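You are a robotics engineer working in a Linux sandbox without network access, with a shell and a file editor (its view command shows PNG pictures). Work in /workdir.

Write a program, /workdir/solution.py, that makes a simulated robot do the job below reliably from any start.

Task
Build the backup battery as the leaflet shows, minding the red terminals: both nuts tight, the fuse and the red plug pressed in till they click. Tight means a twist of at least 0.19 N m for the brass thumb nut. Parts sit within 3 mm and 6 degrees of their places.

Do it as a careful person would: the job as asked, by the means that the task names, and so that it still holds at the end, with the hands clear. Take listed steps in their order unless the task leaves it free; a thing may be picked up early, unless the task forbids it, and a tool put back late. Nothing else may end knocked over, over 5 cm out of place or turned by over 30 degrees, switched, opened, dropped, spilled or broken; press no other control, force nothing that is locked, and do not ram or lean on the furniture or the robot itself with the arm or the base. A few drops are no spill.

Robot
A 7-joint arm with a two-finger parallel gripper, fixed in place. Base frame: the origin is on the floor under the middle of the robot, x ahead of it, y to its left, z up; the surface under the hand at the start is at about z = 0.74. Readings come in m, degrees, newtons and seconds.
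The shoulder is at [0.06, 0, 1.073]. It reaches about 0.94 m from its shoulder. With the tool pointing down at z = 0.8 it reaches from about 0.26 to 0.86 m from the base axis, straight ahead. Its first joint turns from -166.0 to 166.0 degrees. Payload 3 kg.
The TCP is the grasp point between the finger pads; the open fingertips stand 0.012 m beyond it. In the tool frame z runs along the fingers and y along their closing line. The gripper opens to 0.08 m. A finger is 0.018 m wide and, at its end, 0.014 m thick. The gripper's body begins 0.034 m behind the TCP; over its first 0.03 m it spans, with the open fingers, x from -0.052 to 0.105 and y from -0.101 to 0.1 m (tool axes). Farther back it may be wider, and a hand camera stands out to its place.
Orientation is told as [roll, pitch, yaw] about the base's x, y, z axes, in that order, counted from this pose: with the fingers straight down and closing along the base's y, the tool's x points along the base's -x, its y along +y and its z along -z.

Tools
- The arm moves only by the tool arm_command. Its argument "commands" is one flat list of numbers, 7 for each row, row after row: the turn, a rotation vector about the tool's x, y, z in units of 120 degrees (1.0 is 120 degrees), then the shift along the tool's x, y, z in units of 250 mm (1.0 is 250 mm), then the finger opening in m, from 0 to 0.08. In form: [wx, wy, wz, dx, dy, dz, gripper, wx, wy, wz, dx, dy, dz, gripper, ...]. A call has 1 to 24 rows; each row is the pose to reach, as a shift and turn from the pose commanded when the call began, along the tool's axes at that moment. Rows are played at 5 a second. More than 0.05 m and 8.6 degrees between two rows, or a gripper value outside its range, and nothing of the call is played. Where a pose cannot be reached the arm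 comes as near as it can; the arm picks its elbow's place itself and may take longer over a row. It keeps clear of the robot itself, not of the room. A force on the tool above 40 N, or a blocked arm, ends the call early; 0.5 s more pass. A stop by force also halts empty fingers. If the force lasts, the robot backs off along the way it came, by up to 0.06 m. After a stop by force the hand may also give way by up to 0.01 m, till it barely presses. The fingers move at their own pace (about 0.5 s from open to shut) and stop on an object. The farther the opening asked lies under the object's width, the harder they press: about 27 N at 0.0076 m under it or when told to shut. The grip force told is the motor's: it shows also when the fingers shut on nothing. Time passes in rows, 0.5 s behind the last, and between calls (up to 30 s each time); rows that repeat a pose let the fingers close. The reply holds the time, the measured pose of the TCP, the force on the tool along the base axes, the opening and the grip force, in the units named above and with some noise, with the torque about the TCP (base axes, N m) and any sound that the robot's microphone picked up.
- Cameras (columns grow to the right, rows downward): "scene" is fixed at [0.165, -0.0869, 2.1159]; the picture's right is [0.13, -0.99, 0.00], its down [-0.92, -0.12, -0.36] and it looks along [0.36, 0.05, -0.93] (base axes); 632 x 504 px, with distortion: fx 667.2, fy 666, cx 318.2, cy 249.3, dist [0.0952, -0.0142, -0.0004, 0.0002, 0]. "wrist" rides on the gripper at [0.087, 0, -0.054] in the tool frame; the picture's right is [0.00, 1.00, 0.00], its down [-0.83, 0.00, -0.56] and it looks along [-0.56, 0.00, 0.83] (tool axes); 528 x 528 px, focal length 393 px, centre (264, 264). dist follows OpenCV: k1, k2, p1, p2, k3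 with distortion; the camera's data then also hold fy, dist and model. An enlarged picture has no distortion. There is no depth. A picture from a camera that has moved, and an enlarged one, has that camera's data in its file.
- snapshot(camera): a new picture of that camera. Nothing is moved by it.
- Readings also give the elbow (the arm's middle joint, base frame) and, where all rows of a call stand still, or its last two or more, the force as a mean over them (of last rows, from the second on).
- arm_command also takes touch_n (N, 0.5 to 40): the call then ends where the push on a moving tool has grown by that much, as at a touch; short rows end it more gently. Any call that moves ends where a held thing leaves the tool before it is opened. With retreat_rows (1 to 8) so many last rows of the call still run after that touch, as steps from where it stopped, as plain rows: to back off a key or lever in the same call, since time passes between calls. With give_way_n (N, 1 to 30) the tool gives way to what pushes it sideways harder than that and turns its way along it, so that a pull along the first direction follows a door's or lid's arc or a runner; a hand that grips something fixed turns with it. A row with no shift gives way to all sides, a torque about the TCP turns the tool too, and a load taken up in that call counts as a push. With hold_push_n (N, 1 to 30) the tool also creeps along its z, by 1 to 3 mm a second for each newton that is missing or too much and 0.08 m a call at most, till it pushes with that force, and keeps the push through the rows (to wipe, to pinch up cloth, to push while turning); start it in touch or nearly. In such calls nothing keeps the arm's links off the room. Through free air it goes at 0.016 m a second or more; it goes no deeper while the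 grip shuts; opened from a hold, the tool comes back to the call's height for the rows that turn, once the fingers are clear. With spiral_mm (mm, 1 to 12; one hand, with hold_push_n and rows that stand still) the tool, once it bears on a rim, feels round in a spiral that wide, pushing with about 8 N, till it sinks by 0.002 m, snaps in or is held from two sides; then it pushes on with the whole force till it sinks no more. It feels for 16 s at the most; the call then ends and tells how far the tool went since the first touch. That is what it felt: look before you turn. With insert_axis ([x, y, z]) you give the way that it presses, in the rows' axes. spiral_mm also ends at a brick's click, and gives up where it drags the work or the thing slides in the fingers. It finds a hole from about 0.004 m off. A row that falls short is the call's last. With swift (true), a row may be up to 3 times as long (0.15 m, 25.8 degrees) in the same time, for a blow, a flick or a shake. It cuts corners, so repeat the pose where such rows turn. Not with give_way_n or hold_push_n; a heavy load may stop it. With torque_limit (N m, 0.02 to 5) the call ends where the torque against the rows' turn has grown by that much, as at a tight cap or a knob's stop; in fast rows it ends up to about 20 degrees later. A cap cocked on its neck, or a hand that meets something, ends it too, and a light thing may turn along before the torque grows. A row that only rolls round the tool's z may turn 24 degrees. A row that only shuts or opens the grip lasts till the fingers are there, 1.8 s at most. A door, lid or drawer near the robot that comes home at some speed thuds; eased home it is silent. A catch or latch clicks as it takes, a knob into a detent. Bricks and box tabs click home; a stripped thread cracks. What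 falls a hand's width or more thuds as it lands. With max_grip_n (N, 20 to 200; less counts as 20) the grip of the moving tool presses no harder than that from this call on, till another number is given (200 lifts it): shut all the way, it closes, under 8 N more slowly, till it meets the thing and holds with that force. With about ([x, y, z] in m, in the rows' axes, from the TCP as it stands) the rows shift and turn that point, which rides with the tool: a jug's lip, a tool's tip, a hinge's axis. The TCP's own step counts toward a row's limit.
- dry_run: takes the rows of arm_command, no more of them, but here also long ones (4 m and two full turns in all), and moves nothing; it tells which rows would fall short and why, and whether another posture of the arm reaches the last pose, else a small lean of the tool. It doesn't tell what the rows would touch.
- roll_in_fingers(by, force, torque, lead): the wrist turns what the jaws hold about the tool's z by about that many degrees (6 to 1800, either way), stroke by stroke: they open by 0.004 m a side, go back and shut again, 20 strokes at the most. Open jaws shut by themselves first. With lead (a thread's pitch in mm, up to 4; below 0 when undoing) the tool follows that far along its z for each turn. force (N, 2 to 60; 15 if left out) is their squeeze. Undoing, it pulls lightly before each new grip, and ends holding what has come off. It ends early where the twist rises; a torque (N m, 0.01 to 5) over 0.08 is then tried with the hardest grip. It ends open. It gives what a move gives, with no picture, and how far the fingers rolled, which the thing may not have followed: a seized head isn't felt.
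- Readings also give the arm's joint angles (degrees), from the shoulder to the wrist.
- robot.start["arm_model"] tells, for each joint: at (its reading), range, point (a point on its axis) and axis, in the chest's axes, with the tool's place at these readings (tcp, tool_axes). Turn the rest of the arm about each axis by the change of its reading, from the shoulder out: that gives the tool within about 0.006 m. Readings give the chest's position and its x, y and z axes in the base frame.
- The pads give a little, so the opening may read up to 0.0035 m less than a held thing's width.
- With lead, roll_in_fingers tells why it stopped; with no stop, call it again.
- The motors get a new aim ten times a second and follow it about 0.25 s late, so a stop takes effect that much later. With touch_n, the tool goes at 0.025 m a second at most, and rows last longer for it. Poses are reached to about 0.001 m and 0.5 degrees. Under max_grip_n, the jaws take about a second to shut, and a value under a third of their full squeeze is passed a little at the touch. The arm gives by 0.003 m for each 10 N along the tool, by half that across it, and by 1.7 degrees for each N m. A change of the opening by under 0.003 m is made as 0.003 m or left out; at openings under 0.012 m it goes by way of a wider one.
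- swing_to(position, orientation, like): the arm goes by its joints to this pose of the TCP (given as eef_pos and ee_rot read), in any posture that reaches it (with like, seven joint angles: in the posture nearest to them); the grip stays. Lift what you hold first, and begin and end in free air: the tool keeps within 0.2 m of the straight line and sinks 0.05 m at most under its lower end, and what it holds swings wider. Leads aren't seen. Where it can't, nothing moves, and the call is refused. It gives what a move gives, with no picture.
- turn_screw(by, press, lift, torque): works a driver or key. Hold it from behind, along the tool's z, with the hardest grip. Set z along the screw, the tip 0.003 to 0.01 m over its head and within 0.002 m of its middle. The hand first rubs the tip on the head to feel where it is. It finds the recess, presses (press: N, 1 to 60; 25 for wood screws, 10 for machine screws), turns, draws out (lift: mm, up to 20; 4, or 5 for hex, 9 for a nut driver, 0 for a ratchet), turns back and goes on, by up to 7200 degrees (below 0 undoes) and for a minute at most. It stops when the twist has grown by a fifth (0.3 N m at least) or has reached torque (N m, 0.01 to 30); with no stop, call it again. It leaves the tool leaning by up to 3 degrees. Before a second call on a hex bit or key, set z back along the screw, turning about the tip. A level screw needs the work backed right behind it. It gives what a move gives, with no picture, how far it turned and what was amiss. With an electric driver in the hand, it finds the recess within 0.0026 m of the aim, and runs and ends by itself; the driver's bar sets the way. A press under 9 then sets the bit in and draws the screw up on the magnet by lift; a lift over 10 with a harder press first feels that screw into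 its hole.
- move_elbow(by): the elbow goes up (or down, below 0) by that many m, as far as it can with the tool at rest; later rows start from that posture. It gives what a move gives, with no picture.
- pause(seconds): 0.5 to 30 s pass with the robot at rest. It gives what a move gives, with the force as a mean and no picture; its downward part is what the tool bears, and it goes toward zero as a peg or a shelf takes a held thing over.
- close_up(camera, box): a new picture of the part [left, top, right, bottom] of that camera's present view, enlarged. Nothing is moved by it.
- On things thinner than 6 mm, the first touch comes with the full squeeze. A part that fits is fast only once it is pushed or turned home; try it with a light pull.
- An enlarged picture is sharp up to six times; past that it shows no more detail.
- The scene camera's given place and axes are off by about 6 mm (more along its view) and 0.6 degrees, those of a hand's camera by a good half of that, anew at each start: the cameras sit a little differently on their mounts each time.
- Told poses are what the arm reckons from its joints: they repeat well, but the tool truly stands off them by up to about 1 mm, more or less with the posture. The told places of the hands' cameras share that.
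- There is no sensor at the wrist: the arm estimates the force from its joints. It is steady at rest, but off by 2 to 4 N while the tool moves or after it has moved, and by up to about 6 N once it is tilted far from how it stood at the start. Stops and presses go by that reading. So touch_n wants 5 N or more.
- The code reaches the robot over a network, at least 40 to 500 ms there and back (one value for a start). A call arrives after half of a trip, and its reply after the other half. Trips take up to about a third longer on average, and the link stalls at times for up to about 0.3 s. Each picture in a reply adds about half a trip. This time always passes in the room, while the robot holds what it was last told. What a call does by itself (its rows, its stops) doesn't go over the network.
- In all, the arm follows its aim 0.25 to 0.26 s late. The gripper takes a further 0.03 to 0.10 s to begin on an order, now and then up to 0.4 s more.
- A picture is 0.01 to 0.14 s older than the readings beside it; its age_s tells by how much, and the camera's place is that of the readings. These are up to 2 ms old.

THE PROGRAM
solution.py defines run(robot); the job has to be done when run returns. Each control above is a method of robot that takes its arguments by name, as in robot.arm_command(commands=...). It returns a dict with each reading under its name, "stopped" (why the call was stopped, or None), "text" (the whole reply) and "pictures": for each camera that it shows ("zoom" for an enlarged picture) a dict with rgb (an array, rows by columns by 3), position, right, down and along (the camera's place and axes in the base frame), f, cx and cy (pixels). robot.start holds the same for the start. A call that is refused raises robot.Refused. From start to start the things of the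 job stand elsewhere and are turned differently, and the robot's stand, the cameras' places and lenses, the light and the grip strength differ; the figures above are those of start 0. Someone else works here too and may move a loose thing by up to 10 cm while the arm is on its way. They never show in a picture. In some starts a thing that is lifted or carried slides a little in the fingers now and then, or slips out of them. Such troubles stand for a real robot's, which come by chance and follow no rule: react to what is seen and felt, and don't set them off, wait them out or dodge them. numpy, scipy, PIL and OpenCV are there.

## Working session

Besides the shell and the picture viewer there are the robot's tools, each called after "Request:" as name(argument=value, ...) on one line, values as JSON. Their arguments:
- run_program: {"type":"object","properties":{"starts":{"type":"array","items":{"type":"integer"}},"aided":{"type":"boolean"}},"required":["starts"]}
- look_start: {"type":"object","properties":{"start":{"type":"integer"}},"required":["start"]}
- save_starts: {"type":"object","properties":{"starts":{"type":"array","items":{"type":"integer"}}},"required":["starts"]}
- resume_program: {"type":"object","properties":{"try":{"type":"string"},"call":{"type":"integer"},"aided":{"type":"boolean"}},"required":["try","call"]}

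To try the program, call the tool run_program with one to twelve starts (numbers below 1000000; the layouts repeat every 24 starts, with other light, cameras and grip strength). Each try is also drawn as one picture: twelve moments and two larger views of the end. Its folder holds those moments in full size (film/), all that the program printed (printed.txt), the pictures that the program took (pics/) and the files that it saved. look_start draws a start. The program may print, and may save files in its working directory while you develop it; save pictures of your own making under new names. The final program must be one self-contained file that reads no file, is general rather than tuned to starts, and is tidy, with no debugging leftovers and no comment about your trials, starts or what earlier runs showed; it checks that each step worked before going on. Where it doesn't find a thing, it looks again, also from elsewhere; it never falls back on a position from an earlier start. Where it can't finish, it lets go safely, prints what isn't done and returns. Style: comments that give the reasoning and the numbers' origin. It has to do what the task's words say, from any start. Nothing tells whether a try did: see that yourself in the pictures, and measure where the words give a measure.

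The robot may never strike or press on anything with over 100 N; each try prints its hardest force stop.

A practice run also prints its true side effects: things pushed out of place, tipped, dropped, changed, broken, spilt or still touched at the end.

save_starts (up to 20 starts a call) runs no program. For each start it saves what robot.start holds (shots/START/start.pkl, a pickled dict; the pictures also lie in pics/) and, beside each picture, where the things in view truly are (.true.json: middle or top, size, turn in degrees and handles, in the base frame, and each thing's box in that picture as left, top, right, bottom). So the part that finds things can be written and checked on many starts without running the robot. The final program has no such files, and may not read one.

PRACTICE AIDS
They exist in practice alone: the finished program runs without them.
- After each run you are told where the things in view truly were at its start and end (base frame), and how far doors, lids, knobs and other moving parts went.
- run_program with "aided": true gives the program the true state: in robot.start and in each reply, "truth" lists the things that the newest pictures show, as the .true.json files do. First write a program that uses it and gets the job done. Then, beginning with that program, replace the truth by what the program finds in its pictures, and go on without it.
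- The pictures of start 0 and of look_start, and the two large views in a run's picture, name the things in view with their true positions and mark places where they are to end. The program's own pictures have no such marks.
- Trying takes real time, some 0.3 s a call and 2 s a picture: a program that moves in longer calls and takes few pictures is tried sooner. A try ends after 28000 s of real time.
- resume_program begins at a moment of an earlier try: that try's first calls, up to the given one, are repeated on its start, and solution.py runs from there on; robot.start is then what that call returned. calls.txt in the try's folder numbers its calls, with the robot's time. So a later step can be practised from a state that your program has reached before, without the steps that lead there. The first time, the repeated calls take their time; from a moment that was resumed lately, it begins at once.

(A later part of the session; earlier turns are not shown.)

Request:
run_program(starts=[100,36,107], aided=true)

```text
start 100: the program ran to its end; ended at 1948 s after 1269 calls; force stops 0; side effects: none; picture: runs/041_start100/film.png
truly, at the start (base frame, m): battery frame middle [0.498, 0.542, 0.821], turned -44.0 degrees; blue battery cell middle [0.356, 0.394, 0.79], turned -126.0 degrees; blue battery cell middle [0.153, 0.753, 0.79], turned 150.0 degrees; blue battery cell middle [0.222, 0.571, 0.79], turned 114.0 degrees; blue battery cell middle [0.316, 0.533, 0.79], turned 93.0 degrees; green cell divider middle [0.354, 0.756, 0.796], turned -30.0 degrees; orange cell link middle [0.517, 0.322, 0.753], turned 94.0 degrees; green cell divider middle [0.391, 0.735, 0.796], turned -30.0 degrees; orange cell link middle [0.795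, 0.298, 0.753], turned 120.0 degrees; green cell divider middle [0.424, 0.717, 0.796], turned -30.0 degrees; orange cell link middle [0.705, 0.316, 0.769], turned -34.0 degrees; black battery lid middle [0.562, 0.64, 0.764], turned -61.0 degrees; brass thumb nut middle [0.672, 0.521, 0.748], turned 108.0 degrees; brass thumb nut middle [0.595, 0.237, 0.748], turned -84.0 degrees; yellow fuse middle [0.811, 0.222, 0.744], turned 16.0 degrees; red isolator plug middle [0.376, 0.464, 0.749], turned -83.0 degrees
truly, at the end (base frame, m): battery frame middle [0.497, 0.543, 0.821], turned -45.0 degrees; blue battery cell middle [0.508, 0.532, 0.799], turned -44.0 degrees; blue battery cell middle [0.486, 0.554, 0.799], turned 135.0 degrees; blue battery cell middle [0.464, 0.576, 0.799], turned -45.0 degrees; blue battery cell middle [0.53, 0.511, 0.799], turned 135.0 degrees; black battery lid middle [0.498, 0.543, 0.878], turned -45.0 degrees; brass thumb nut middle [0.546, 0.495, 0.893], turned 147.0 degrees; brass thumb nut middle [0.448, 0.591, 0.893], turned -29.0 degrees; yellow fuse middle [0.811, 0.222, 0.744], turned 16.0 degrees; red isolator plug middle [0.376, 0.464, 0.749], turned -83.0 degrees; link board middle [0.573, 0.381, 0.747], turned -57.0 degrees; lid rest middle [0.735, 0.417, 0.756], turned -45.0 degrees; divider rack middle [0.391, 0.735, 0.755], turned -29.0 degrees
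the middle divider: the divider can't be made out from there

start 36: the program ran to its end; ended at 763 s after 510 calls; force stops 0; side effects: none; picture: runs/041_start36/film.png
truly, at the start (base frame, m): battery frame middle [0.536, 0.589, 0.821], turned 39.0 degrees; blue battery cell middle [0.482, 0.399, 0.79], turned -64.0 degrees; blue battery cell middle [0.345, 0.544, 0.79], turned 70.0 degrees; blue battery cell middle [0.288, 0.8, 0.79], turned -87.0 degrees; blue battery cell middle [0.182, 0.703, 0.79], turned -31.0 degrees; green cell divider middle [0.259, 0.675, 0.796], turned -33.0 degrees; orange cell link middle [0.805, 0.313, 0.753], turned 84.0 degrees; green cell divider middle [0.295, 0.652, 0.796], turned -33.0 degrees; orange cell link middle [0.33, 0.432, 0.753], turned -32.0 degrees; green cell divider middle [0.326, 0.631, 0.796], turned -33.0 degrees; orange cell link middle [0.729, 0.233, 0.753], turned 98.0 degrees; black battery lid middle [0.741, 0.559, 0.764], turned -63.0 degrees; brass thumb nut middle [0.527, 0.152, 0.748], turned 105.0 degrees; brass thumb nut middle [0.456, 0.29, 0.748], turned 53.0 degrees; yellow fuse middle [0.565, 0.484, 0.744], turned 43.0 degrees; red isolator plug middle [0.643, 0.217, 0.749], turned -97.0 degrees
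truly, at the end (base frame, m): battery frame middle [0.512, 0.561, 0.821], turned 40.0 degrees; blue battery cell middle [0.524, 0.572, 0.799], turned 40.0 degrees; blue battery cell middle [0.477, 0.532, 0.799], turned 40.0 degrees; blue battery cell middle [0.547, 0.591, 0.799], turned -140.0 degrees; blue battery cell middle [0.5, 0.552, 0.799], turned -140.0 degrees; green cell divider middle [0.488, 0.541, 0.813], turned 40.0 degrees; orange cell link middle [0.547, 0.567, 0.853], turned -140.0 degrees; green cell divider middle [0.512, 0.562, 0.813], turned -140.0 degrees; orange cell link middle [0.501, 0.529, 0.853], turned -139.0 degrees; green cell divider middle [0.536, 0.581, 0.813], turned 40.0 degrees; orange cell link middle [0.501, 0.576, 0.853], turned -140.0 degrees; black battery lid middle [0.741, 0.559, 0.764], turned -63.0 degrees; brass thumb nut middle [0.527, 0.152, 0.748], turned 105.0 degrees; yellow fuse middle [0.565, 0.484, 0.744], turned 43.0 degrees; red isolator plug middle [0.643, 0.217, 0.749], turned -97.0 degrees; divider rack middle [0.293, 0.653, 0.755], turned -33.0 degrees
cell 3: a fuse lies 0.044 m from where it was
cell 2: a fuse lies 0.044 m from where it was
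cell 4: a fuse lies 0.000 m from where it was
the right divider: a fuse lies 0.001 m from where it was
the left front link: the link slipped out of the fingers
the lid: no place to look from
the lid: the hand has no room
the lid: the hand has no room
the lid: the hand has no room
the lid: the hand has no room
the lid: no place to look from
the lid: the hand has no room
the lid: the hand has no room
the lid: the hand has no room
the lid: the hand has no room
the lid: no place to look from
the lid: the hand has no room
the lid: the hand has no room
the lid: the hand has no room
the lid: the hand has no room
the lid: no place to look from
the lid: the hand has no room
the lid: the hand has no room
the lid: the hand has no room
the lid: the hand has no room
the lid: no place to look from
the lid: the hand has no room
the lid: the hand has no room
the lid: the hand has no room
the lid: the hand has no room
the lid: no place to look from
the lid: the hand has no room
the lid: the hand has no room
the lid: the hand has no room
the lid: the hand has no room
Given up: the lid isn't in its place.
Not done: the lid, the left nut, the right nut, the fuse, the plug.

start 107: the program ran to its end; ended at 1823 s after 1279 calls; force stops 0; side effects: none; picture: runs/041_start107/film.png
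truly, at the start (base frame, m): battery frame middle [0.639, 0.009, 0.821], turned -80.0 degrees; blue battery cell middle [0.448, 0.26, 0.79], turned 132.0 degrees; blue battery cell middle [0.526, 0.06, 0.79], turned -128.0 degrees; blue battery cell middle [0.547, 0.22, 0.79], turned 59.0 degrees; blue battery cell middle [0.756, 0.177, 0.79], turned 48.0 degrees; green cell divider middle [0.646, 0.265, 0.796], turned -79.0 degrees; orange cell link middle [0.45, -0.133, 0.753], turned 122.0 degrees; green cell divider middle [0.654, 0.223, 0.796], turned -79.0 degrees; orange cell link middle [0.679, -0.356, 0.753], turned 163.0 degrees; green cell divider middle [0.661, 0.186, 0.796], turned -79.0 degrees; orange cell link middle [0.524, -0.201, 0.753], turned -1.0 degrees; black battery lid middle [0.923, -0.128, 0.768], turned 61.0 degrees; brass thumb nut middle [0.522, 0.0, 0.748], turned 153.0 degrees; brass thumb nut middle [0.458, -0.208, 0.748], turned -40.0 degrees; yellow fuse middle [0.551, -0.291, 0.744], turned 21.0 degrees; red isolator plug middle [0.426, 0.017, 0.749], turned 104.0 degrees
truly, at the end (base frame, m): battery frame middle [0.637, 0.01, 0.821], turned -82.0 degrees; blue battery cell middle [0.635, 0.025, 0.799], turned 98.0 degrees; blue battery cell middle [0.64, -0.005, 0.799], turned -82.0 degrees; blue battery cell middle [0.63, 0.056, 0.799], turned -81.0 degrees; black battery lid middle [0.638, 0.01, 0.878], turned -82.0 degrees; brass thumb nut middle [0.647, -0.058, 0.893], turned 55.0 degrees; brass thumb nut middle [0.627, 0.078, 0.893], turned -164.0 degrees; yellow fuse middle [0.551, -0.291, 0.744], turned 21.0 degrees; red isolator plug middle [0.426, 0.017, 0.749], turned 104.0 degrees; link board middle [0.58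, -0.16, 0.747], turned -90.0 degrees; fuse block middle [0.615, -0.27, 0.748], turned -90.0 degrees; lid rest middle [0.849, -0.174, 0.756], turned -68.0 degrees; divider rack middle [0.654, 0.225, 0.755], turned -79.0 degrees; backup battery leaflet middle [0.944, 0.233, 0.873], turned -86.0 degrees
the lid: the lid slipped out of the fingers
```

```bash
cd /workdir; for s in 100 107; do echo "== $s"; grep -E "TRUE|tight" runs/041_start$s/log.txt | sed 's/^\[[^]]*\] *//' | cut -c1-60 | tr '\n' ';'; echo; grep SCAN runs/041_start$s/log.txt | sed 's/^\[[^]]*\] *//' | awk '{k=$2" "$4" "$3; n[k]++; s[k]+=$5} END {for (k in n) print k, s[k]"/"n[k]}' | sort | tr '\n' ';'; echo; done
```

```text
== 100
TRUE before stroke (39.0, -45.0, 0.894);tight? False 0.17 [-1.6, -3.8, 1.7];TRUE before stroke (8.0, -45.0, 0.894);tight? True 0.24 [0.0, 0.3, 1.5];TRUE before stroke (-18.0, -45.0, 0.893);tight? False 0.4 [1.3, -0.7, 0.6];TRUE before stroke (-23.0, -45.0, 0.893);tight? True 0.37 [0.1, -0.5, 0.2];TRUE before stroke (-24.0, -45.0, 0.893);tight? True 0.28 [-0.5, -0.3, 0.3];TRUE before stroke (-24.0, -45.0, 0.893);tight? True 0.24 [2.4, 0.9, 1.6];TRUE at end (-24.0, -45.0, 0.893);tight? True 0.37 [2.0, 0.8, 2.1];tight? False 0.27 [0.8, 0.2, 0.1];tight? True 0.34 [0.8, 0.8, 1.3];tight? True 0.13 [-0.3, 0.4, 0.8];tight? True 0.1 [0.0, 0.9, 0.2];tight? False 0.06 [0.4, 0.1, 1.1];tight? False 0.47 [-0.4, -3.8, 1.3];tight? False 0.03 [1.1, -0.7, 0.6];tight? False 0.48 [-1.1, -1.6, 1.1];tight? False 0.43 [0.3, -4.7, 2.2];tight? False 0.42 [0.0, -3.3, 0.6];tight? False 0.34 [0.6, -3.8, 0.1];TRUE in scan (-26.0, -44.0, 0.893);tight? True 0.43 [-1.6, 0.1, 0.1];tight? False 0.31 [2.4, 0.0, -0.1];tight? True 0.32 [2.1, -0.8, 1.5];tight? False 0.27 [0.9, -0.6, 1.3];tight? True 0.14 [0.8, -1.1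, 1.7];tight? False 0.02 [1.0, -1.3, -0.2];tight? False 0.45 [0.5, -4.7, 0.4];tight? False 0.16 [0.3, -0.7, 0.6];tight? True 0.38 [0.3, -1.2, 1.3];tight? False 0.45 [-0.8, -4.6, 1.9];tight? False 0.34 [-0.4, -5.7, 2.3];tight? False 0.34 [0.6, 1.9, -0.1];TRUE in scan (-28.0, -45.0, 0.893);tight? True 0.2 [1.6, -2.1, 2.0];tight? False 0.17 [2.0, 0.2, 0.0];tight? True 0.16 [1.4, 0.9, 0.4];tight? True 0.24 [2.4, -0.1, -0.2];tight? True 0.29 [1.2, 1.1, 1.1];tight? True 0.22 [1.0, -0.4, 1.3];tight? True 0.16 [2.0, 0.0, 1.4];tight? False 0.29 [0.0, 0.3, 0.7];tight? False 0.53 [-0.7, -4.4, 1.9];tight? True 0.27 [0.8, -1.6, 0.8];tight? False 0.5 [0.1, -4.8, 3.1];tight? False 0.45 [0.2, -6.1, 3.5];TRUE in scan (-29.0, -45.0, 0.893);tight? True 0.1 [0.6, -2.1, 2.8];tight? False 0.23 [1.6, 0.1, 0.7];tight? True 0.18 [1.2, 0.7, 1.2];tight? True 0.01 [1.5, 0.1, 0.5];tight? True 0.16 [0.5, -2.0, 1.8];tight? False -0.04 [1.7, 0.1, 0.0];tight? True 0.36 [-1.2, -2.0, 3.0];tight? False 0.05 [1.5, 0.1, 0.4];tight? True 0.15 [1.8, 1.9, -0.4];tight? True 0.39 [2.2, -0.1, 1.5];tight? True 0.19 [1.1, 1.2, 0.8];tight? False 0.22 [0.2, -2.4, 2.0];TRUE in scan (-29.0, -45.0, 0.893);TRUE before stroke (148.0, -45.0, 0.893);tight? True 0.07 [-0.1, 1.3, 1.3];TRUE before stroke (148.0, -45.0, 0.893);tight? True 0.08 [-0.5, -0.1, 3.0];TRUE before stroke (148.0, -45.0, 0.893);tight? True 0.07 [1.1, 0.1, 0.7];TRUE before stroke (148.0, -45.0, 0.893);tight? True 0.23 [2.1, 1.3, 1.4];TRUE at end (148.0, -45.0, 0.893);tight? True 0.14 [2.8, 0.9, 1.2];tight? False 0.12 [1.7, -0.1, 0.0];tight? True 0.1 [2.9, -0.3, 0.9];tight? False 0.09 [1.4, 0.4, 0.2];tight? True 0.12 [2.6, 0.4, 0.9];tight? False 0.14 [1.2, -0.3, 1.1];tight? True 0.34 [0.9, -1.4, 1.6];tight? False 0.14 [1.7, -0.7, 0.9];tight? False 0.17 [1.6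, -0.2, 0.7];tight? True 0.34 [-0.1, -0.6, 3.5];tight? False 0.27 [2.5, -0.2, 0.7];tight? False 0.16 [-1.3, -1.6, 0.4];TRUE in scan (147.0, -45.0, 0.893);tight? True 0.29 [0.0, 0.5, 2.7];tight? False 0.28 [1.3, -0.7, 1.1];tight? True 0.13 [2.7, 1.8, 1.7];tight? False -0.02 [1.8, -1.0, 0.9];tight? True 0.25 [2.5, 0.9, 2.0];tight? False 0.23 [0.7, -0.8, 1.0];tight? True 0.23 [0.9, -0.2, 2.0];tight? False 0.2 [1.2, 0.6, 0.6];tight? True 0.28 [1.4, 0.8, 0.9];tight? False 0.2 [1.5, 0.9, 0.6];tight? True 0.25 [1.2, -0.2, 1.2];tight? False 0.25 [0.3, -1.8, 0.3];TRUE in scan (147.0, -45.0, 0.893);tight? True 0.23 [2.8, 1.2, 1.6];tight? False 0.04 [0.3, -0.7, 0.2];tight? True 0.31 [2.0, 0.2, 2.5];tight? False 0.21 [1.0, 0.5, 2.1];tight? True 0.1 [-0.3, -1.7, 2.9];tight? False 0.2 [1.0, 0.3, 1.4];tight? True 0.27 [0.4, -1.6, 2.2];tight? False 0.12 [2.1, 0.2, 1.5];tight? True 0.3 [1.9, -0.8, 1.9];tight? True 0.33 [-0.2, -1.9, 1.9];tight? False 0.16 [0.6, 0.9, 0.8];tight? False 0.18 [0.6, -0.9, 0.4];TRUE in scan (147.0, -45.0, 0.893);tight? True 0.29 [-0.4, -0.7, 2.7];tight? True 0.18 [0.1, -0.4, 0.4];tight? True 0.07 [0.7, 0.3, 1.7];tight? False 0.24 [0.9, 1.0, 1.1];tight? True 0.21 [2.3, 0.7, 1.0];tight? False 0.17 [1.3, 0.5, 1.7];tight? True -0.01 [0.9, 3.2, 1.0];tight? False 0.04 [1.0, 0.4, 0.0];tight? False 0.0 [2.3, 0.8, 2.0];tight? True 0.19 [2.8, -0.8, -0.3];tight? False 0.18 [1.1, 0.9, 1.0];tight? False 0.0 [1.0, 0.0, 1.6];TRUE in scan (147.0, -45.0, 0.893);
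left free 0.1 0/4;left free 0.15 3/4;left free 0.2 1/4;left free 0.25 0/4;left shut 0.1 4/4;left shut 0.15 4/4;left shut 0.2 4/4;left shut 0.25 2/4;left shut 0.3 2/4;left shut 0.35 2/4;left shut 0.4 1/4;left shut 0.5 0/4;right free 0.1 1/4;right free 0.15 0/4;right free 0.2 0/4;right free 0.25 0/4;right shut 0.1 4/4;right shut 0.15 4/4;right shut 0.2 4/4;right shut 0.25 4/4;right shut 0.3 2/4;right shut 0.35 3/4;right shut 0.4 1/4;right shut 0.5 0/4;
== 107
TRUE before stroke (-161.0, -80.0, 0.893);tight? True 0.03 [-0.6, -0.9, -0.5];TRUE before stroke (-161.0, -80.0, 0.893);tight? True 0.07 [0.2, -1.8, 0.3];TRUE before stroke (-161.0, -81.0, 0.893);tight? True 0.05 [-0.2, 0.5, -0.2];TRUE before stroke (-162.0, -81.0, 0.893);tight? True 0.11 [-1.4, 1.5, -0.6];TRUE at end (-162.0, -81.0, 0.893);tight? True 0.09 [0.8, -0.5, 1.5];tight? False 0.04 [1.1, -1.0, 0.7];tight? True 0.15 [0.3, -2.0, 1.9];tight? True 0.14 [0.7, -1.2, 0.5];tight? True -0.15 [0.0, -1.1, -1.0];tight? False -0.02 [-0.5, 0.1, -0.1];tight? True 0.13 [-0.4, -0.5, 0.6];tight? False 0.03 [0.1, -0.2, 1.0];tight? True 0.09 [-0.3, -1.3, -0.2];tight? False 0.08 [-1.6, 0.0, 1.8];tight? False 0.06 [-0.9, -1.8, 0.2];tight? False 0.11 [-0.4, -1.6, 0.7];TRUE in scan (-162.0, -81.0, 0.893);tight? True -0.1 [1.4, -0.2, -1.0];tight? True 0.05 [1.9, 0.7, -0.4];tight? True 0.14 [-2.3, -1.9, 1.7];tight? False 0.07 [-0.1, -0.5, 0.9];tight? True 0.12 [-1.7, 0.1, 1.5];tight? True 0.02 [1.0, -0.3, -0.2];tight? True 0.18 [0.1, -0.5, 2.4];tight? False 0.06 [-0.4, -0.5, -0.5];tight? True 0.16 [2.3, -0.6, -1.4];tight? False 0.13 [0.8, -0.8, 0.4];tight? False 0.12 [-5.0, -3.2, 2.0];tight? False 0.14 [0.7, -2.0, 2.0];TRUE in scan (-163.0, -81.0, 0.893);tight? True -0.1 [1.6, 0.2, -0.4];tight? True 0.13 [-0.5, 0.2, 1.4];tight? True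 0.02 [-0.1, 0.7, 0.9];tight? False -0.02 [0.8, 0.3, 0.0];tight? True 0.09 [-0.1, -1.4, 0.5];tight? True 0.32 [0.7, -0.8, 1.0];tight? True 0.08 [0.6, 0.5, 0.0];tight? False -0.04 [1.1, -0.1, 0.1];tight? False 0.21 [-5.1, -4.5, 2.0];tight? True 0.19 [-2.5, -0.5, 0.8];tight? False 0.2 [-4.0, -2.7, 1.2];tight? False 0.09 [-3.0, -1.9, 1.1];TRUE in scan (-163.0, -81.0, 0.893);tight? True -0.15 [2.4, -2.5, -0.7];tight? True 0.02 [2.5, 0.6, 0.4];tight? True 0.08 [-2.4, -0.7, 3.4];tight? False 0.08 [0.0, -0.4, 1.4];tight? True -0.16 [-0.2, -0.6, 0.3];tight? False 0.17 [1.0, -1.2, -0.4];tight? True -0.03 [0.7, -0.9, 0.8];tight? False 0.19 [0.5, -0.6, 0.6];tight? False 0.18 [-5.2, -2.2, 3.6];tight? True 0.05 [0.6, -0.7, -1.0];tight? False 0.22 [-3.2, -2.5, 0.2];tight? False 0.26 [-5.4, -3.7, -0.1];TRUE in scan (-164.0, -81.0, 0.893);TRUE before stroke (61.0, -81.0, 0.893);tight? True 0.03 [-0.1, -0.4, 0.4];TRUE before stroke (61.0, -81.0, 0.893);tight? True 0.14 [-0.4, -1.8, 0.4];TRUE before stroke (61.0, -81.0, 0.893);tight? False 0.35 [-0.4, -0.7, 1.7];TRUE before stroke (61.0, -81.0, 0.893);tight? True 0.12 [-0.9, -1.6, 0.2];TRUE before stroke (61.0, -81.0, 0.893);tight? True 0.19 [0.1, -3.4, 1.4];TRUE at end (60.0, -81.0, 0.893);tight? True 0.24 [2.0, -0.3, -0.5];tight? False 0.07 [-0.2, -1.5, -0.3];tight? True 0.13 [0.3, 0.5, -0.5];tight? False 0.02 [0.5, -0.1, 0.8];tight? True 0.09 [3.2, -1.8, -0.5];tight? False 0.19 [-0.3, -1.7, 0.6];tight? True 0.27 [-0.7, -1.0, 0.0];tight? False 0.16 [0.1, -0.2, -0.2];tight? False 0.38 [-0.1, 1.3, 0.6];tight? False 0.46 [1.4, -0.6, 2.4];tight? False 0.56 [1.5, -2.7, -1.0];tight? False 0.5 [1.0, -0.8, 1.3];TRUE in scan (59.0, -81.0, 0.893);tight? True 0.28 [1.4, 0.3, 0.4];tight? True 0.25 [0.8, -0.3, 1.7];tight? True 0.06 [2.1, -2.2, 0.7];tight?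 False 0.35 [-0.5, -1.5, 0.3];tight? True 0.16 [0.8, -2.5, 0.4];tight? False 0.02 [0.1, -1.2, -0.6];tight? True 0.19 [0.3, -1.4, 1.8];tight? False 0.12 [-0.1, 0.3, 1.5];tight? False 0.39 [-1.6, -0.5, 0.6];tight? True 0.3 [-1.3, -1.2, -0.3];tight? False 0.35 [0.6, 1.8, 1.1];tight? False 0.31 [2.5, -0.6, 0.6];TRUE in scan (58.0, -81.0, 0.893);tight? True 0.15 [-1.6, -0.5, 0.3];tight? False 0.22 [0.6, 0.4, 0.6];tight? True 0.18 [0.3, -1.7, -0.5];tight? False 0.17 [2.9, -1.8, 0.9];tight? False 0.31 [0.6, -1.2, -0.6];tight? False 0.14 [0.1, -0.6, 1.2];tight? False 0.41 [1.1, 0.3, 0.8];tight? False 0.18 [1.5, -0.3, 0.2];tight? True 0.16 [0.4, 0.8, 0.4];tight? False 0.36 [0.5, -3.8, -0.9];tight? False 0.45 [0.7, -1.9, 1.4];tight? False 0.48 [-3.7, -2.3, 0.1];TRUE in scan (57.0, -82.0, 0.893);tight? True 0.23 [-1.3, 0.9, 0.7];tight? False 0.21 [0.3, -1.6, 0.6];tight? True 0.3 [-0.7, -1.1, 0.9];tight? False 0.27 [1.2, -1.3, 0.3];tight? True 0.32 [-1.0, -0.9, 0.2];tight? False 0.04 [1.1, -0.9, 0.3];tight? False 0.44 [-1.6, -0.3, 2.8];tight? False 0.03 [0.4, -0.2, 0.9];tight? False 0.47 [0.6, 1.0, 0.0];tight? True 0.11 [-0.6, 0.7, 1.3];tight? False 0.49 [1.7, -1.3, -0.6];tight? False 0.37 [-1.0, -1.0, 3.2];TRUE in scan (55.0, -82.0, 0.893);
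left free 0.1 3/4;left free 0.15 1/4;left free 0.2 2/4;left free 0.25 0/4;left shut 0.1 4/4;left shut 0.15 4/4;left shut 0.2 4/4;left shut 0.25 4/4;left shut 0.3 2/4;left shut 0.35 2/4;left shut 0.4 0/4;left shut 0.5 0/4;right free 0.1 1/4;right free 0.15 0/4;right free 0.2 0/4;right free 0.25 0/4;right shut 0.1 4/4;right shut 0.15 4/4;right shut 0.2 3/4;right shut 0.25 2/4;right shut 0.3 1/4;right shut 0.35 2/4;right shut 0.4 0/4;right shut 0.5 0/4;
```

```bash
cd /workdir && grep -nE "PRINT|SLIDE|slid|SHOVE|RECONS|REVIEW|END|NONE|recover|found|  now|^.{14} +(fuse|nut|lid|plug) " runs/041_start36/log.txt | cut -c1-210 | head -60
```

```text
12:[  45   65.4]     lid     [0.68 0.77 0.8 ] yaw  -146 tilt  161 lift 26.1
13:[  45   65.4]     fuse    [0.57 0.48 0.74] yaw  -167 tilt   90 lift -0.0
14:[  45   65.4]     plug    [0.64 0.22 0.75] yaw   -97 tilt  108 lift -0.0
21:[  45   65.4]     nut     [0.53 0.15 0.75] yaw   -72 tilt   77 lift -1.0
22:[  45   65.4]     nut     [0.46 0.29 0.75] yaw   -58 tilt    7 lift -1.0
39:[ 105  168.8]   recover fuse [0.57 0.48 0.74] shows (np.float64(-0.3006599091785078), np.float64(1.4364750078852677))
40:[ 114  181.7]   found [0.58 0.49 0.79] [0.56 0.42] lift 39.5 tilt 79
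41:[ 114  181.7] PRINT cell 3: a fuse lies 0.044 m from where it was
55:[ 153  238.8]   recover fuse [0.58 0.49 0.79] shows (np.float64(-0.9230247822318223), np.float64(1.434591820742446))
56:[ 162  251.0]   found [0.57 0.48 0.74] [0.73 0.51] lift -0.0 tilt 90
57:[ 162  251.0] PRINT cell 2: a fuse lies 0.044 m from where it was
72:[ 204  309.7]   recover fuse [0.57 0.48 0.74] shows (np.float64(-0.281177357878827), np.float64(0.40934402070383635))
73:[ 213  322.8]   found [0.57 0.48 0.74] [0.8  0.63] lift -0.0 tilt 90
74:[ 213  322.8] PRINT cell 4: a fuse lies 0.000 m from where it was
113:[ 323  486.2]   recover fuse [0.57 0.48 0.74] shows (np.float64(-0.6950621588590863), np.float64(1.4393583368388592))
114:[ 332  499.6]   found [0.57 0.48 0.74] [0.73 0.58] lift -1.0 tilt 90
115:[ 332  499.6] PRINT the right divider: a fuse lies 0.001 m from where it was
140:[ 397  584.1]   recover link [0.33 0.43 0.75] shows (np.float64(0.0), np.float64(0.0))
141:[ 407  596.6]   found [0.33 0.43 0.75] [0.61 0.58] lift -0.0 tilt 0
142:[ 407  596.6] PRINT the left front link: the link slipped out of the fingers
167:[ 485  688.8]   recover fuse [0.57 0.48 0.74] shows (np.float64(0.9493137022749577), np.float64(2.20573563323749))
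168:[ 494  702.6]   found [0.57 0.48 0.74] [0.88 0.63] lift -0.0 tilt 90
169:[ 494  702.6] SLIDE [-23.56 -25.88   0.  ] tcp [-71.41   0.   107.29] lean 35
172:[ 509  731.0]   slid [-23.84 -27.9    0.  ]
173:[ 509  731.0] plan the lid NONE 0.2s
174:[ 509  731.0] RECONSIDER [array([0.68, 0.77, 0.8 ])] [array([0.67, 0.8 , 0.86])]
175:[ 509  731.0] PRINT the lid: no place to look from
176:[ 509  731.0] plan the lid NONE 0.2s
177:[ 509  731.0] PRINT the lid: the hand has no room
178:[ 509  731.0] plan the lid NONE 0.2s
179:[ 509  731.0] PRINT the lid: the hand has no room
180:[ 509  731.0] plan the lid NONE 0.2s
181:[ 509  731.0] PRINT the lid: the hand has no room
182:[ 509  731.0] plan the lid NONE 0.2s
183:[ 509  731.0] PRINT the lid: the hand has no room
184:[ 509  731.0] plan the lid NONE 0.2s
185:[ 509  731.0] RECONSIDER [array([0.68, 0.77, 0.8 ])] [array([0.67, 0.8 , 0.86])]
186:[ 509  731.0] PRINT the lid: no place to look from
187:[ 509  731.0] plan the lid NONE 0.2s
188:[ 509  731.0] PRINT the lid: the hand has no room
189:[ 509  731.0] plan the lid NONE 0.2s
190:[ 509  731.0] PRINT the lid: the hand has no room
191:[ 509  731.0] plan the lid NONE 0.2s
192:[ 509  731.0] PRINT the lid: the hand has no room
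193:[ 509  731.0] plan the lid NONE 0.2s
194:[ 509  731.0] PRINT the lid: the hand has no room
195:[ 509  731.0] plan the lid NONE 0.2s
196:[ 509  731.0] RECONSIDER [array([0.68, 0.77, 0.8 ])] [array([0.67, 0.8 , 0.86])]
197:[ 509  731.0] PRINT the lid: no place to look from
198:[ 509  731.0] plan the lid NONE 0.2s
199:[ 509  731.0] PRINT the lid: the hand has no room
200:[ 509  731.0] plan the lid NONE 0.2s
201:[ 509  731.0] PRINT the lid: the hand has no room
202:[ 509  731.0] plan the lid NONE 0.2s
203:[ 509  731.0] PRINT the lid: the hand has no room
204:[ 509  731.0] plan the lid NONE 0.2s
205:[ 509  731.0] PRINT the lid: the hand has no room
206:[ 509  731.0] plan the lid NONE 0.2s
207:[ 509  731.0] RECONSIDER [array([0.68, 0.77, 0.8 ])] [array([0.67, 0.8 , 0.86])]
208:[ 509  731.0] PRINT the lid: no place to look from
```

```bash
cd /workdir; head -24 runs/041_start36/log.txt | cut -c1-150; grep -E "leaflet|lid  " runs/039_start60/log.txt runs/038_start36/log.txt runs/037_start12/log.txt | head -6| cut -c1-150; cat src/e_search.py; cat exp/resurvey.py exp/runpics.py
```

```text
[  45   65.4] mount [-1.68  5.73  3.71]mm [-0.06  0.24 -0.29]deg grip 0.0
[  45   65.4]     leaflet [0.67 0.8  0.86] yaw   -57 tilt   30 lift -29.5
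[  45   65.4]     frame   [0.54 0.59 0.82] yaw    39 tilt    0 lift  0.0
[  45   65.4]     cell    [0.29 0.8  0.79] yaw   -87 tilt    0 lift -0.0
[  45   65.4]     cell    [0.35 0.54 0.79] yaw    70 tilt    0 lift -0.0
[  45   65.4]     cell    [0.48 0.4  0.79] yaw   -64 tilt    0 lift -0.0
[  45   65.4]     cell    [0.18 0.7  0.79] yaw   -30 tilt    0 lift -0.0
[  45   65.4]     divider [0.26 0.67 0.8 ] yaw   -33 tilt    1 lift  5.4
[  45   65.4]     divider [0.29 0.65 0.8 ] yaw   -33 tilt    1 lift  6.4
[  45   65.4]     divider [0.33 0.63 0.8 ] yaw   -33 tilt    1 lift  7.3
[  45   65.4]     rack    [0.29 0.65 0.76] yaw   -33 tilt    1 lift -1.0
[  45   65.4]     lid     [0.68 0.77 0.8 ] yaw  -146 tilt  161 lift 26.1
[  45   65.4]     fuse    [0.57 0.48 0.74] yaw  -167 tilt   90 lift -0.0
[  45   65.4]     plug    [0.64 0.22 0.75] yaw   -97 tilt  108 lift -0.0
[  45   65.4]     link    [0.73 0.23 0.75] yaw    98 tilt    0 lift -0.0
[  45   65.4]     link    [0.33 0.43 0.75] yaw   -31 tilt    0 lift -0.0
[  45   65.4]     link    [0.81 0.31 0.75] yaw   -97 tilt    0 lift -0.0
[  45   65.4]     stand   [0.74 0.42 0.76] yaw   135 tilt    0 lift -0.0
[  45   65.4]     rail    [0.59 0.37 0.75] yaw    45 tilt    1 lift -1.0
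[  45   65.4]     holder  [0.7  0.31 0.75] yaw   -45 tilt    0 lift -1.0
[  45   65.4]     nut     [0.53 0.15 0.75] yaw   -72 tilt   77 lift -1.0
[  45   65.4]     nut     [0.46 0.29 0.75] yaw   -58 tilt    7 lift -1.0
[  45   65.4] checkpoint 0 real 89
[  45   65.4] plan cell 1 at [0.35 0.54 0.79] w 56.0 tcp [ 1.79  0.   81.52] lean 18>18 seat cost 0.2 0.7s
runs/039_start60/log.txt:[  45   54.4]     leaflet [0.65 0.83 0.86] yaw   -57 tilt   30 lift -29.5
runs/039_start60/log.txt:[  45   54.4]     lid     [0.74 0.56 0.76] yaw   -63 tilt   28 lift -0.0
runs/038_start36/log.txt:[  45   69.6]     leaflet [0.65 0.84 0.86] yaw   -56 tilt   30 lift -29.5
runs/038_start36/log.txt:[ 492  701.5]   now [('leaflet', array([0.62, 0.89, 0.86]))] 21
runs/037_start12/log.txt:[  45   57.5]     leaflet [0.68 0.79 0.86] yaw   -56 tilt   30 lift -29.5
runs/037_start12/log.txt:[  45   57.5]     lid     [0.74 0.56 0.76] yaw   -63 tilt   28 lift  0.0


# ---------------------------------------------------------------- finding things

def agreement(shape, poses, views, rivals=1.0, only=SURFACES):
    """For each pose, the area (m^2, over the views) whose colours speak for it less the area that
    speaks against it, and the whole area that would show. What the things painted into the views
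    explain is taken off, unless rivals is 0. Only the named surfaces count."""
    points, layer, shown = shape.patches
    shown = shown * np.isin(layer, [SURFACE_NUMBER[name] for name in only])
    score, area = np.zeros(len(poses)), np.zeros(len(poses))
    for view in views:
        local = inv(view.camera) @ poses
        R, t = local[:, :3, :3], local[:, :3, 3]
        toward = -((R @ shape.centre + t)[:, None] @ R)[:, 0]
        placed = points @ R.transpose(0, 2, 1) + t[:, None]
        square, seen = view.lookup(placed)
        nearness = placed[..., 2].mean() / placed[..., 2].clip(0.02)  # what is nearer covers more pixels
        weight = shown[(toward @ DIRECTIONS.T).argmax(1)] * seen * nearness ** 2
        fit = view.likeness.ravel()[layer * view.depth.size + square] - rivals * view.claim.ravel()[square]
        score += (weight * fit.clip(-1)).sum(1)
        area += weight.sum(1)
    return score, area


def orient(thing, views):
    """Turn the thing end for end if its marks show better that way. Tells whether they did."""
    if thing.name == "nut":  # round as it is, it can be gripped on the level, and straight from the robot's side
        facing = UP if abs(thing.T[2, 2]) < 0.9 else thing.middle * (1, 1, 0)
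        thing.T = thing.T @ pose(rz(heading(facing @ thing.T[:3, :3]) - 90))
    ways = thing.T @ pose(np.array([rz(0), rz(180)]))
    marks = agreement(thing.shape, ways, views, rivals=0, only=MARKS)[0]
    turned = thing.name != "plug" and marks[1] > marks[0]
    thing.T = ways[int(turned)]
    return turned


def nearest_views(views, point, count):
    """The views that show the point from nearest by, as far as it is in plain sight."""
    def merit(view):
        local = apply(inv(view.camera), point + 25 * MM * spiral(12))
        return view.lookup(local)[1].mean() ** 2 * view.f / np.linalg.norm(local[0])
    return sorted(views, key=merit, reverse=True)[:count]


def leads(shape, views, grid, allowed):
    """Places in the grid, best first, where all views that see them show the colour of the shape's first solid."""
    votes, voters = np.zeros(grid.shape[:3]), np.full(grid.shape[:3], 0.7)
    for view in views:
        square, seen = view.lookup(apply(inv(view.camera), grid[allowed]))
        votes[allowed] += seen * (view.likeness[shape.layers[0]] - view.claim).clip(0).ravel()[square]
        voters[allowed] += seen
    step = grid[1, 0, 0, 0] - grid[0, 0, 0, 0]
    evidence = ndimage.gaussian_filter((votes / voters) ** 2, max(0.6, 0.2 * shape.radius / step), mode="constant")
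    evidence *= allowed
    peaks = (evidence == ndimage.maximum_filter(evidence, 2 * int(0.7 * shape.radius / step) + 1)) & (evidence > 0.02)
    return grid[peaks][np.argsort(-evidence[peaks])]


def laid(shape, R, xy, lift):
    """Poses with these turns, the middle over xy and the lowest point lift above the table."""
    height = TABLE + lift - (R[:, 2] @ shape.tips.T).min(1)
    return pose(R, np.column_stack([xy, height]) - R @ shape.centre)


def search(shape, views, lead, rng, rests):
    """Poses near the lead that the colours agree with, best first: random poses on the rests to begin
    with, then the best of them, of as many rests as may be, are each improved by ever smaller changes.
    Only one in three may leave the table."""
    n, chains, brood = 3000, 18, 24
    rest = rng.integers(len(rests), size=n)
    R = turn(rng.uniform(-np.pi, np.pi, (n, 1)) * UP) @ rests[rest]
    xy = lead[:2] + rng.normal(size=(n, 2)) * 0.35 * shape.radius
    lift = (lead[2] - TABLE + (R[:, 2] @ shape.tips.T).min(1) + rng.normal(size=n) * 5 * MM).clip(0)
    free = rng.random(n) < 1 / 3
    lift *= free
    order = np.argsort(-agreement(shape, laid(shape, R, xy, lift), views)[0])[:100]
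    kind = (2 * rest + free)[order]
    best = order[np.argsort(np.tril(kind == kind[:, None]).sum(1), kind="stable")[:chains]]
    for size in np.geomspace(1, 0.1, 14):
        R, xy, lift, free = (np.repeat(a[best], brood, 0) for a in (R, xy, lift, free))
        change = rng.normal(size=(len(R), 6)) * size * (rng.random((len(R), 6)) < (0.3, 0.3, 0.7, 0.7, 0.7, 0.3))
        change[::brood] = 0
        R = turn(change[:, :3] * 0.3) @ R
        xy, lift = xy + change[:, 3:5] * 0.2 * shape.radius, (lift + change[:, 5] * 0.2 * shape.radius).clip(0) * free
        score = agreement(shape, laid(shape, R, xy, lift), views)[0]
        best = score.reshape(chains, brood).argmax(1) + brood * np.arange(chains)
    return laid(shape, R, xy, lift)[best[np.argsort(-score[best])]]


def search_held(load, views, tool, rng):
    """Poses of a part between the pads that the colours agree with, best first. It may have slid
    along them and swivelled round the closing line."""
    chains, brood, scale = 6, 40, (0.25, 5 * MM, 7 * MM)

    def poses(x):
        slid = pose(turn(x[:, :1] * (0, 1, 0)), x[:, 1:2] * (1, 0, 0) + x[:, 2:] * UP)
        return tool @ shift(z=6 * MM) @ slid @ shift(z=-6 * MM) @ inv(tool) @ load.T

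    low, high = (-1, -12 * MM, -8 * MM), (1, 12 * MM, 20 * MM)  # farther, and the pads would have lost it
    x = (rng.normal(size=(1500, 3)) * scale * (1.6, 1, 1) + (0, 0, 4 * MM)).clip(low, high)
    x = x[np.argsort(-agreement(load.shape, poses(x), views)[0])[:chains]]
    for size in np.geomspace(0.5, 0.05, 8):
        change = rng.normal(size=(chains * brood, 3)) * scale * size
        change[::brood] = 0
        x = (np.repeat(x, brood, 0) + change).clip(low, high)
        score = agreement(load.shape, poses(x), views)[0].reshape(chains, brood)
        x = x[score.argmax(1) + brood * np.arange(chains)]
    return poses(x[np.argsort(-score.max(1))])


def rested(thing, rests, lift=0.0):
    """The pose of the thing put flat on the nearest of its rests, lift over the table, and the turn that takes."""
    up = rests[(rests[:, 2] @ thing.T[2, :3]).argmax(), 2]
    R = tipping(thing.T[:3, :3] @ up, UP) @ thing.T[:3, :3]
    return laid(thing.shape, R[None], thing.middle[None, :2], lift)[0], angle_between(up, thing.T[2, :3])


def settle(thing, views, others, rests, spreads):
    """Fit the thing's edges, freely and, if that may be so, as lying flat on the table or on what is
    under its middle. Returns the share of its edges that were found."""
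    others = [other for other in others if other is not thing]
    free = adjust([thing], views, others, spreads, ANYHOW)
    under = min((other.shape.cast(apply(inv(other.T), thing.middle), -other.T[2:3, :3])[0][0] for other in others),
                default=np.inf)
    floor = max(0, thing.middle[2] - under - TABLE) if thing.lift > 3 * MM else 0
    T, tilt = rested(thing, rests, floor)
    if tilt < 25 and -10 * MM < thing.lift - floor < 5 * MM:
        flat = thing.at(T)
        found = adjust([flat], views, others, spreads[-3:], ON_TABLE)
        if found > 0.93 * free:
            thing.T = flat.T
            return found
    thing.T = shift(z=max(0, -thing.lift - 1 * MM)) @ thing.T
    return free


def white_of(views):
    """The table top fills most of the pictures and is their brightest wide surface."""
    pixels = np.concatenate([view.rgb[::4, ::4].reshape(-1, 3) for view in views]).astype(np.float32)
    low, high = np.percentile(pixels[:, 1], (65, 95))
    return np.median(pixels[(pixels[:, 1] >= low) & (pixels[:, 1] <= high)], 0)


def table_margin(views, places):
    """How far inside the table's outline each of a grid of places lies."""
    votes = np.zeros(places.shape[:2])
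    for view in views:
        square, seen = view.lookup(apply(inv(view.camera), places))
        bare = view.likeness[[SURFACE_NUMBER["table"], SURFACE_NUMBER["shadow"]]].max(0).ravel()[square] > -0.1
        votes += seen * np.where(bare, 1, -1)
    regions = ndimage.label(ndimage.binary_opening(votes > 0, iterations=2))[0]
    top = regions == np.bincount(regions[regions > 0]).argmax()
    sides = ConvexHull(places[top][:, :2]).equations
    return -(places[..., :2] @ sides[:, :2].T + sides[:, 2]).max(-1)


def landmarks(views):
    """Points in space that two of the views both show."""
    sift, features, points = cv2.SIFT_create(1500), [], [np.zeros((0, 3))]
    for view in views:
        keys, looks = sift.detectAndCompute(cv2.cvtColor(view.rgb, cv2.COLOR_RGB2GRAY), None)
        if len(keys) > 2:
            features.append((view.eye, unit(view.rays([np.add(k.pt, 0.5) for k in keys])), looks))
    for (a, rays_a, looks_a), (b, rays_b, looks_b) in itertools.combinations(features, 2):
        pairs = [(m.queryIdx, m.trainIdx) for m, second in cv2.BFMatcher().knnMatch(looks_a, looks_b, k=2)
                 if m.distance < 0.8 * second.distance]
        i, j = np.array(pairs, int).reshape(-1, 2).T
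        u, v = rays_a[i], rays_b[j]
        n = np.cross(u, v)
        s, t = ((np.cross(b - a, w) * n).sum(1, keepdims=True) / ((n * n).sum(1, keepdims=True) + 1e-12)
                for w in (v, u))
        meet = (np.linalg.norm(a + s * u - b - t * v, axis=1) < 6 * MM) & (np.linalg.norm(n, axis=1) > 0.14)
        points.append((a + s * u)[meet & (np.minimum(s, t)[:, 0] > 0.1)])
    return np.concatenate(points)


def find_leaflet(views):
    """The leaflet, an A3 card that leans back by 30 degrees, from the print on it: a list of one or none."""
    points = landmarks(views)
    points = points[(points[:, 2] > TABLE + 0.015) & (points[:, 2] < TABLE + 0.27)]
    if len(points) < 20:
        return []
    attitudes = turn(np.radians(np.arange(0, 360, 0.5))[:, None] * UP) @ rx(-30)
    depths = np.sort(attitudes[:, :, 1] @ points.T, axis=1)
    counts = np.array([np.searchsorted(d, d + 8 * MM) - np.arange(len(d)) for d in depths])
    k, first = np.unravel_index(counts.argmax(), counts.shape)
    if counts[k, first] < 20:
        return []
    R, local = attitudes[k], points @ attitudes[k]
    local = local[np.abs(local[:, 1] - depths[k, first] - 4 * MM) < 4.1 * MM]
    left, right = np.percentile(local[:, 0], (1, 99))
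    middle = R @ ((left + right) / 2, np.median(local[:, 1]), 0)
    # The print spans 385 mm; what wasn't seen of it may lie on either side. The stand is behind the card.
    width = 425 + max(0, 385 - (right - left) / MM)
    return [Thing("leaflet", Shape([block("table", 0, 29, width, 60, 0, 305)]),
                  pose(R, middle + R[:, 2] * (TABLE - middle[2]) / R[2, 2]))]
exec(open('/workdir/exp/load.py').read());exec(open('/workdir/exp/runpics.py').read());exec(open('/workdir/exp/dev.py').read())
def survey_views(run,b):
    c=pickle.load(open(f'/workdir/runs/{run}/cp_0.pkl','rb'));cp=callpics(run)
    names=[cp[k] for k in sorted(cp) if k<=c['n']]
    return [runview(run,n,b.optics,b.camera,.08)[0] for n in names]
def resurvey(run,verbose=True):
    c=pickle.load(open(f'/workdir/runs/{run}/cp_0.pkl','rb'))
    job=Job(FakeRobot(c['start']));b=job.bench;V=survey_views(run,b)
    b.sweep=lambda aside=0:V[:-5]
    b.circle=lambda *a,**k:V[-5:]
    old=b.seek;b.scores={}
    def seek(th,views,rests):
        ol=b.locate;L=[]
        def loc(t,vs,lead,*a,**k):
            r=ol(t,vs,lead,*a,**k);L.append((lead.round(3).tolist(),round(float(r[0]),2),round(float(r[1]),2)));return r
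        b.locate=loc;r=old(th,views,rests);b.locate=ol;b.scores[id(th)]=L
        if verbose and (not r or len(L)>1): print('  ',run,th.name,r,L)
        b.keep=getattr(b,'keep',[])+[th];return r
    b.seek=seek;b.survey();return job,V
import json
from PIL import Image
def getpic(path):
    p=json.load(open(path.replace('.png','.json')));p['rgb']=np.array(Image.open(path).convert('RGB'));return p
def run_state(run,cp):
    c=pickle.load(open(f'/workdir/runs/{run}/cp_{cp}.pkl','rb'))
    o=Optics();o.mount,o.white=c['mount'],c['white']
    things=[Thing(n,SHAPES.get(n) or Shape([block("table",0,29,s[0]/MM,60,0,305)]),T) for n,T,s,v in c['things']]
    st=c['start'];T0=pose(Rotation.from_euler("xyz",st["ee_rot"],degrees=True).as_matrix()@DOWN,st["eef_pos"])
    cam=inv(T0)@View(st['pictures']['wrist'],o).told
    return c,o,things,cam
def runview(run,name,o,cam,opening):
    v=View(getpic(f'/workdir/runs/{run}/pics/{name}.png'),o);T=v.told@inv(cam);v.cover=fingers(T,opening);return v,T
def six(D): return f'{D[:3,3]*1e3}mm {np.degrees(rotvec_of(D[:3,:3]))}deg'
class FakeRobot:
    Refused=RuntimeError
    def __init__(s,start): s.start=start
def offline_job(run,cp):
    c,o,things,cam=run_state(run,cp)
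    job=Job(FakeRobot(c['start']));b=job.bench;b.optics.mount,b.optics.white,b.margin=o.mount,o.white,c['margin']
    b.things=things;b.built=[things[k] for k in c['built']]
    return job
def callpics(run):
    """call number -> picture name"""
    calls=[l.split() for l in open(f'/workdir/runs/{run}/calls.txt')]
    shots=[int(c[0]) for c in calls if c and c[-1] in('snapshot','close_up')]
    fs=sorted(glob.glob(f'/workdir/runs/{run}/pics/*.png'),key=lambda f:int(os.path.basename(f).split('_')[0]))
    fs=[os.path.basename(f)[:-4] for f in fs if 'scene' not in f]
    return dict(zip(shots[::-1],fs[::-1]))
```

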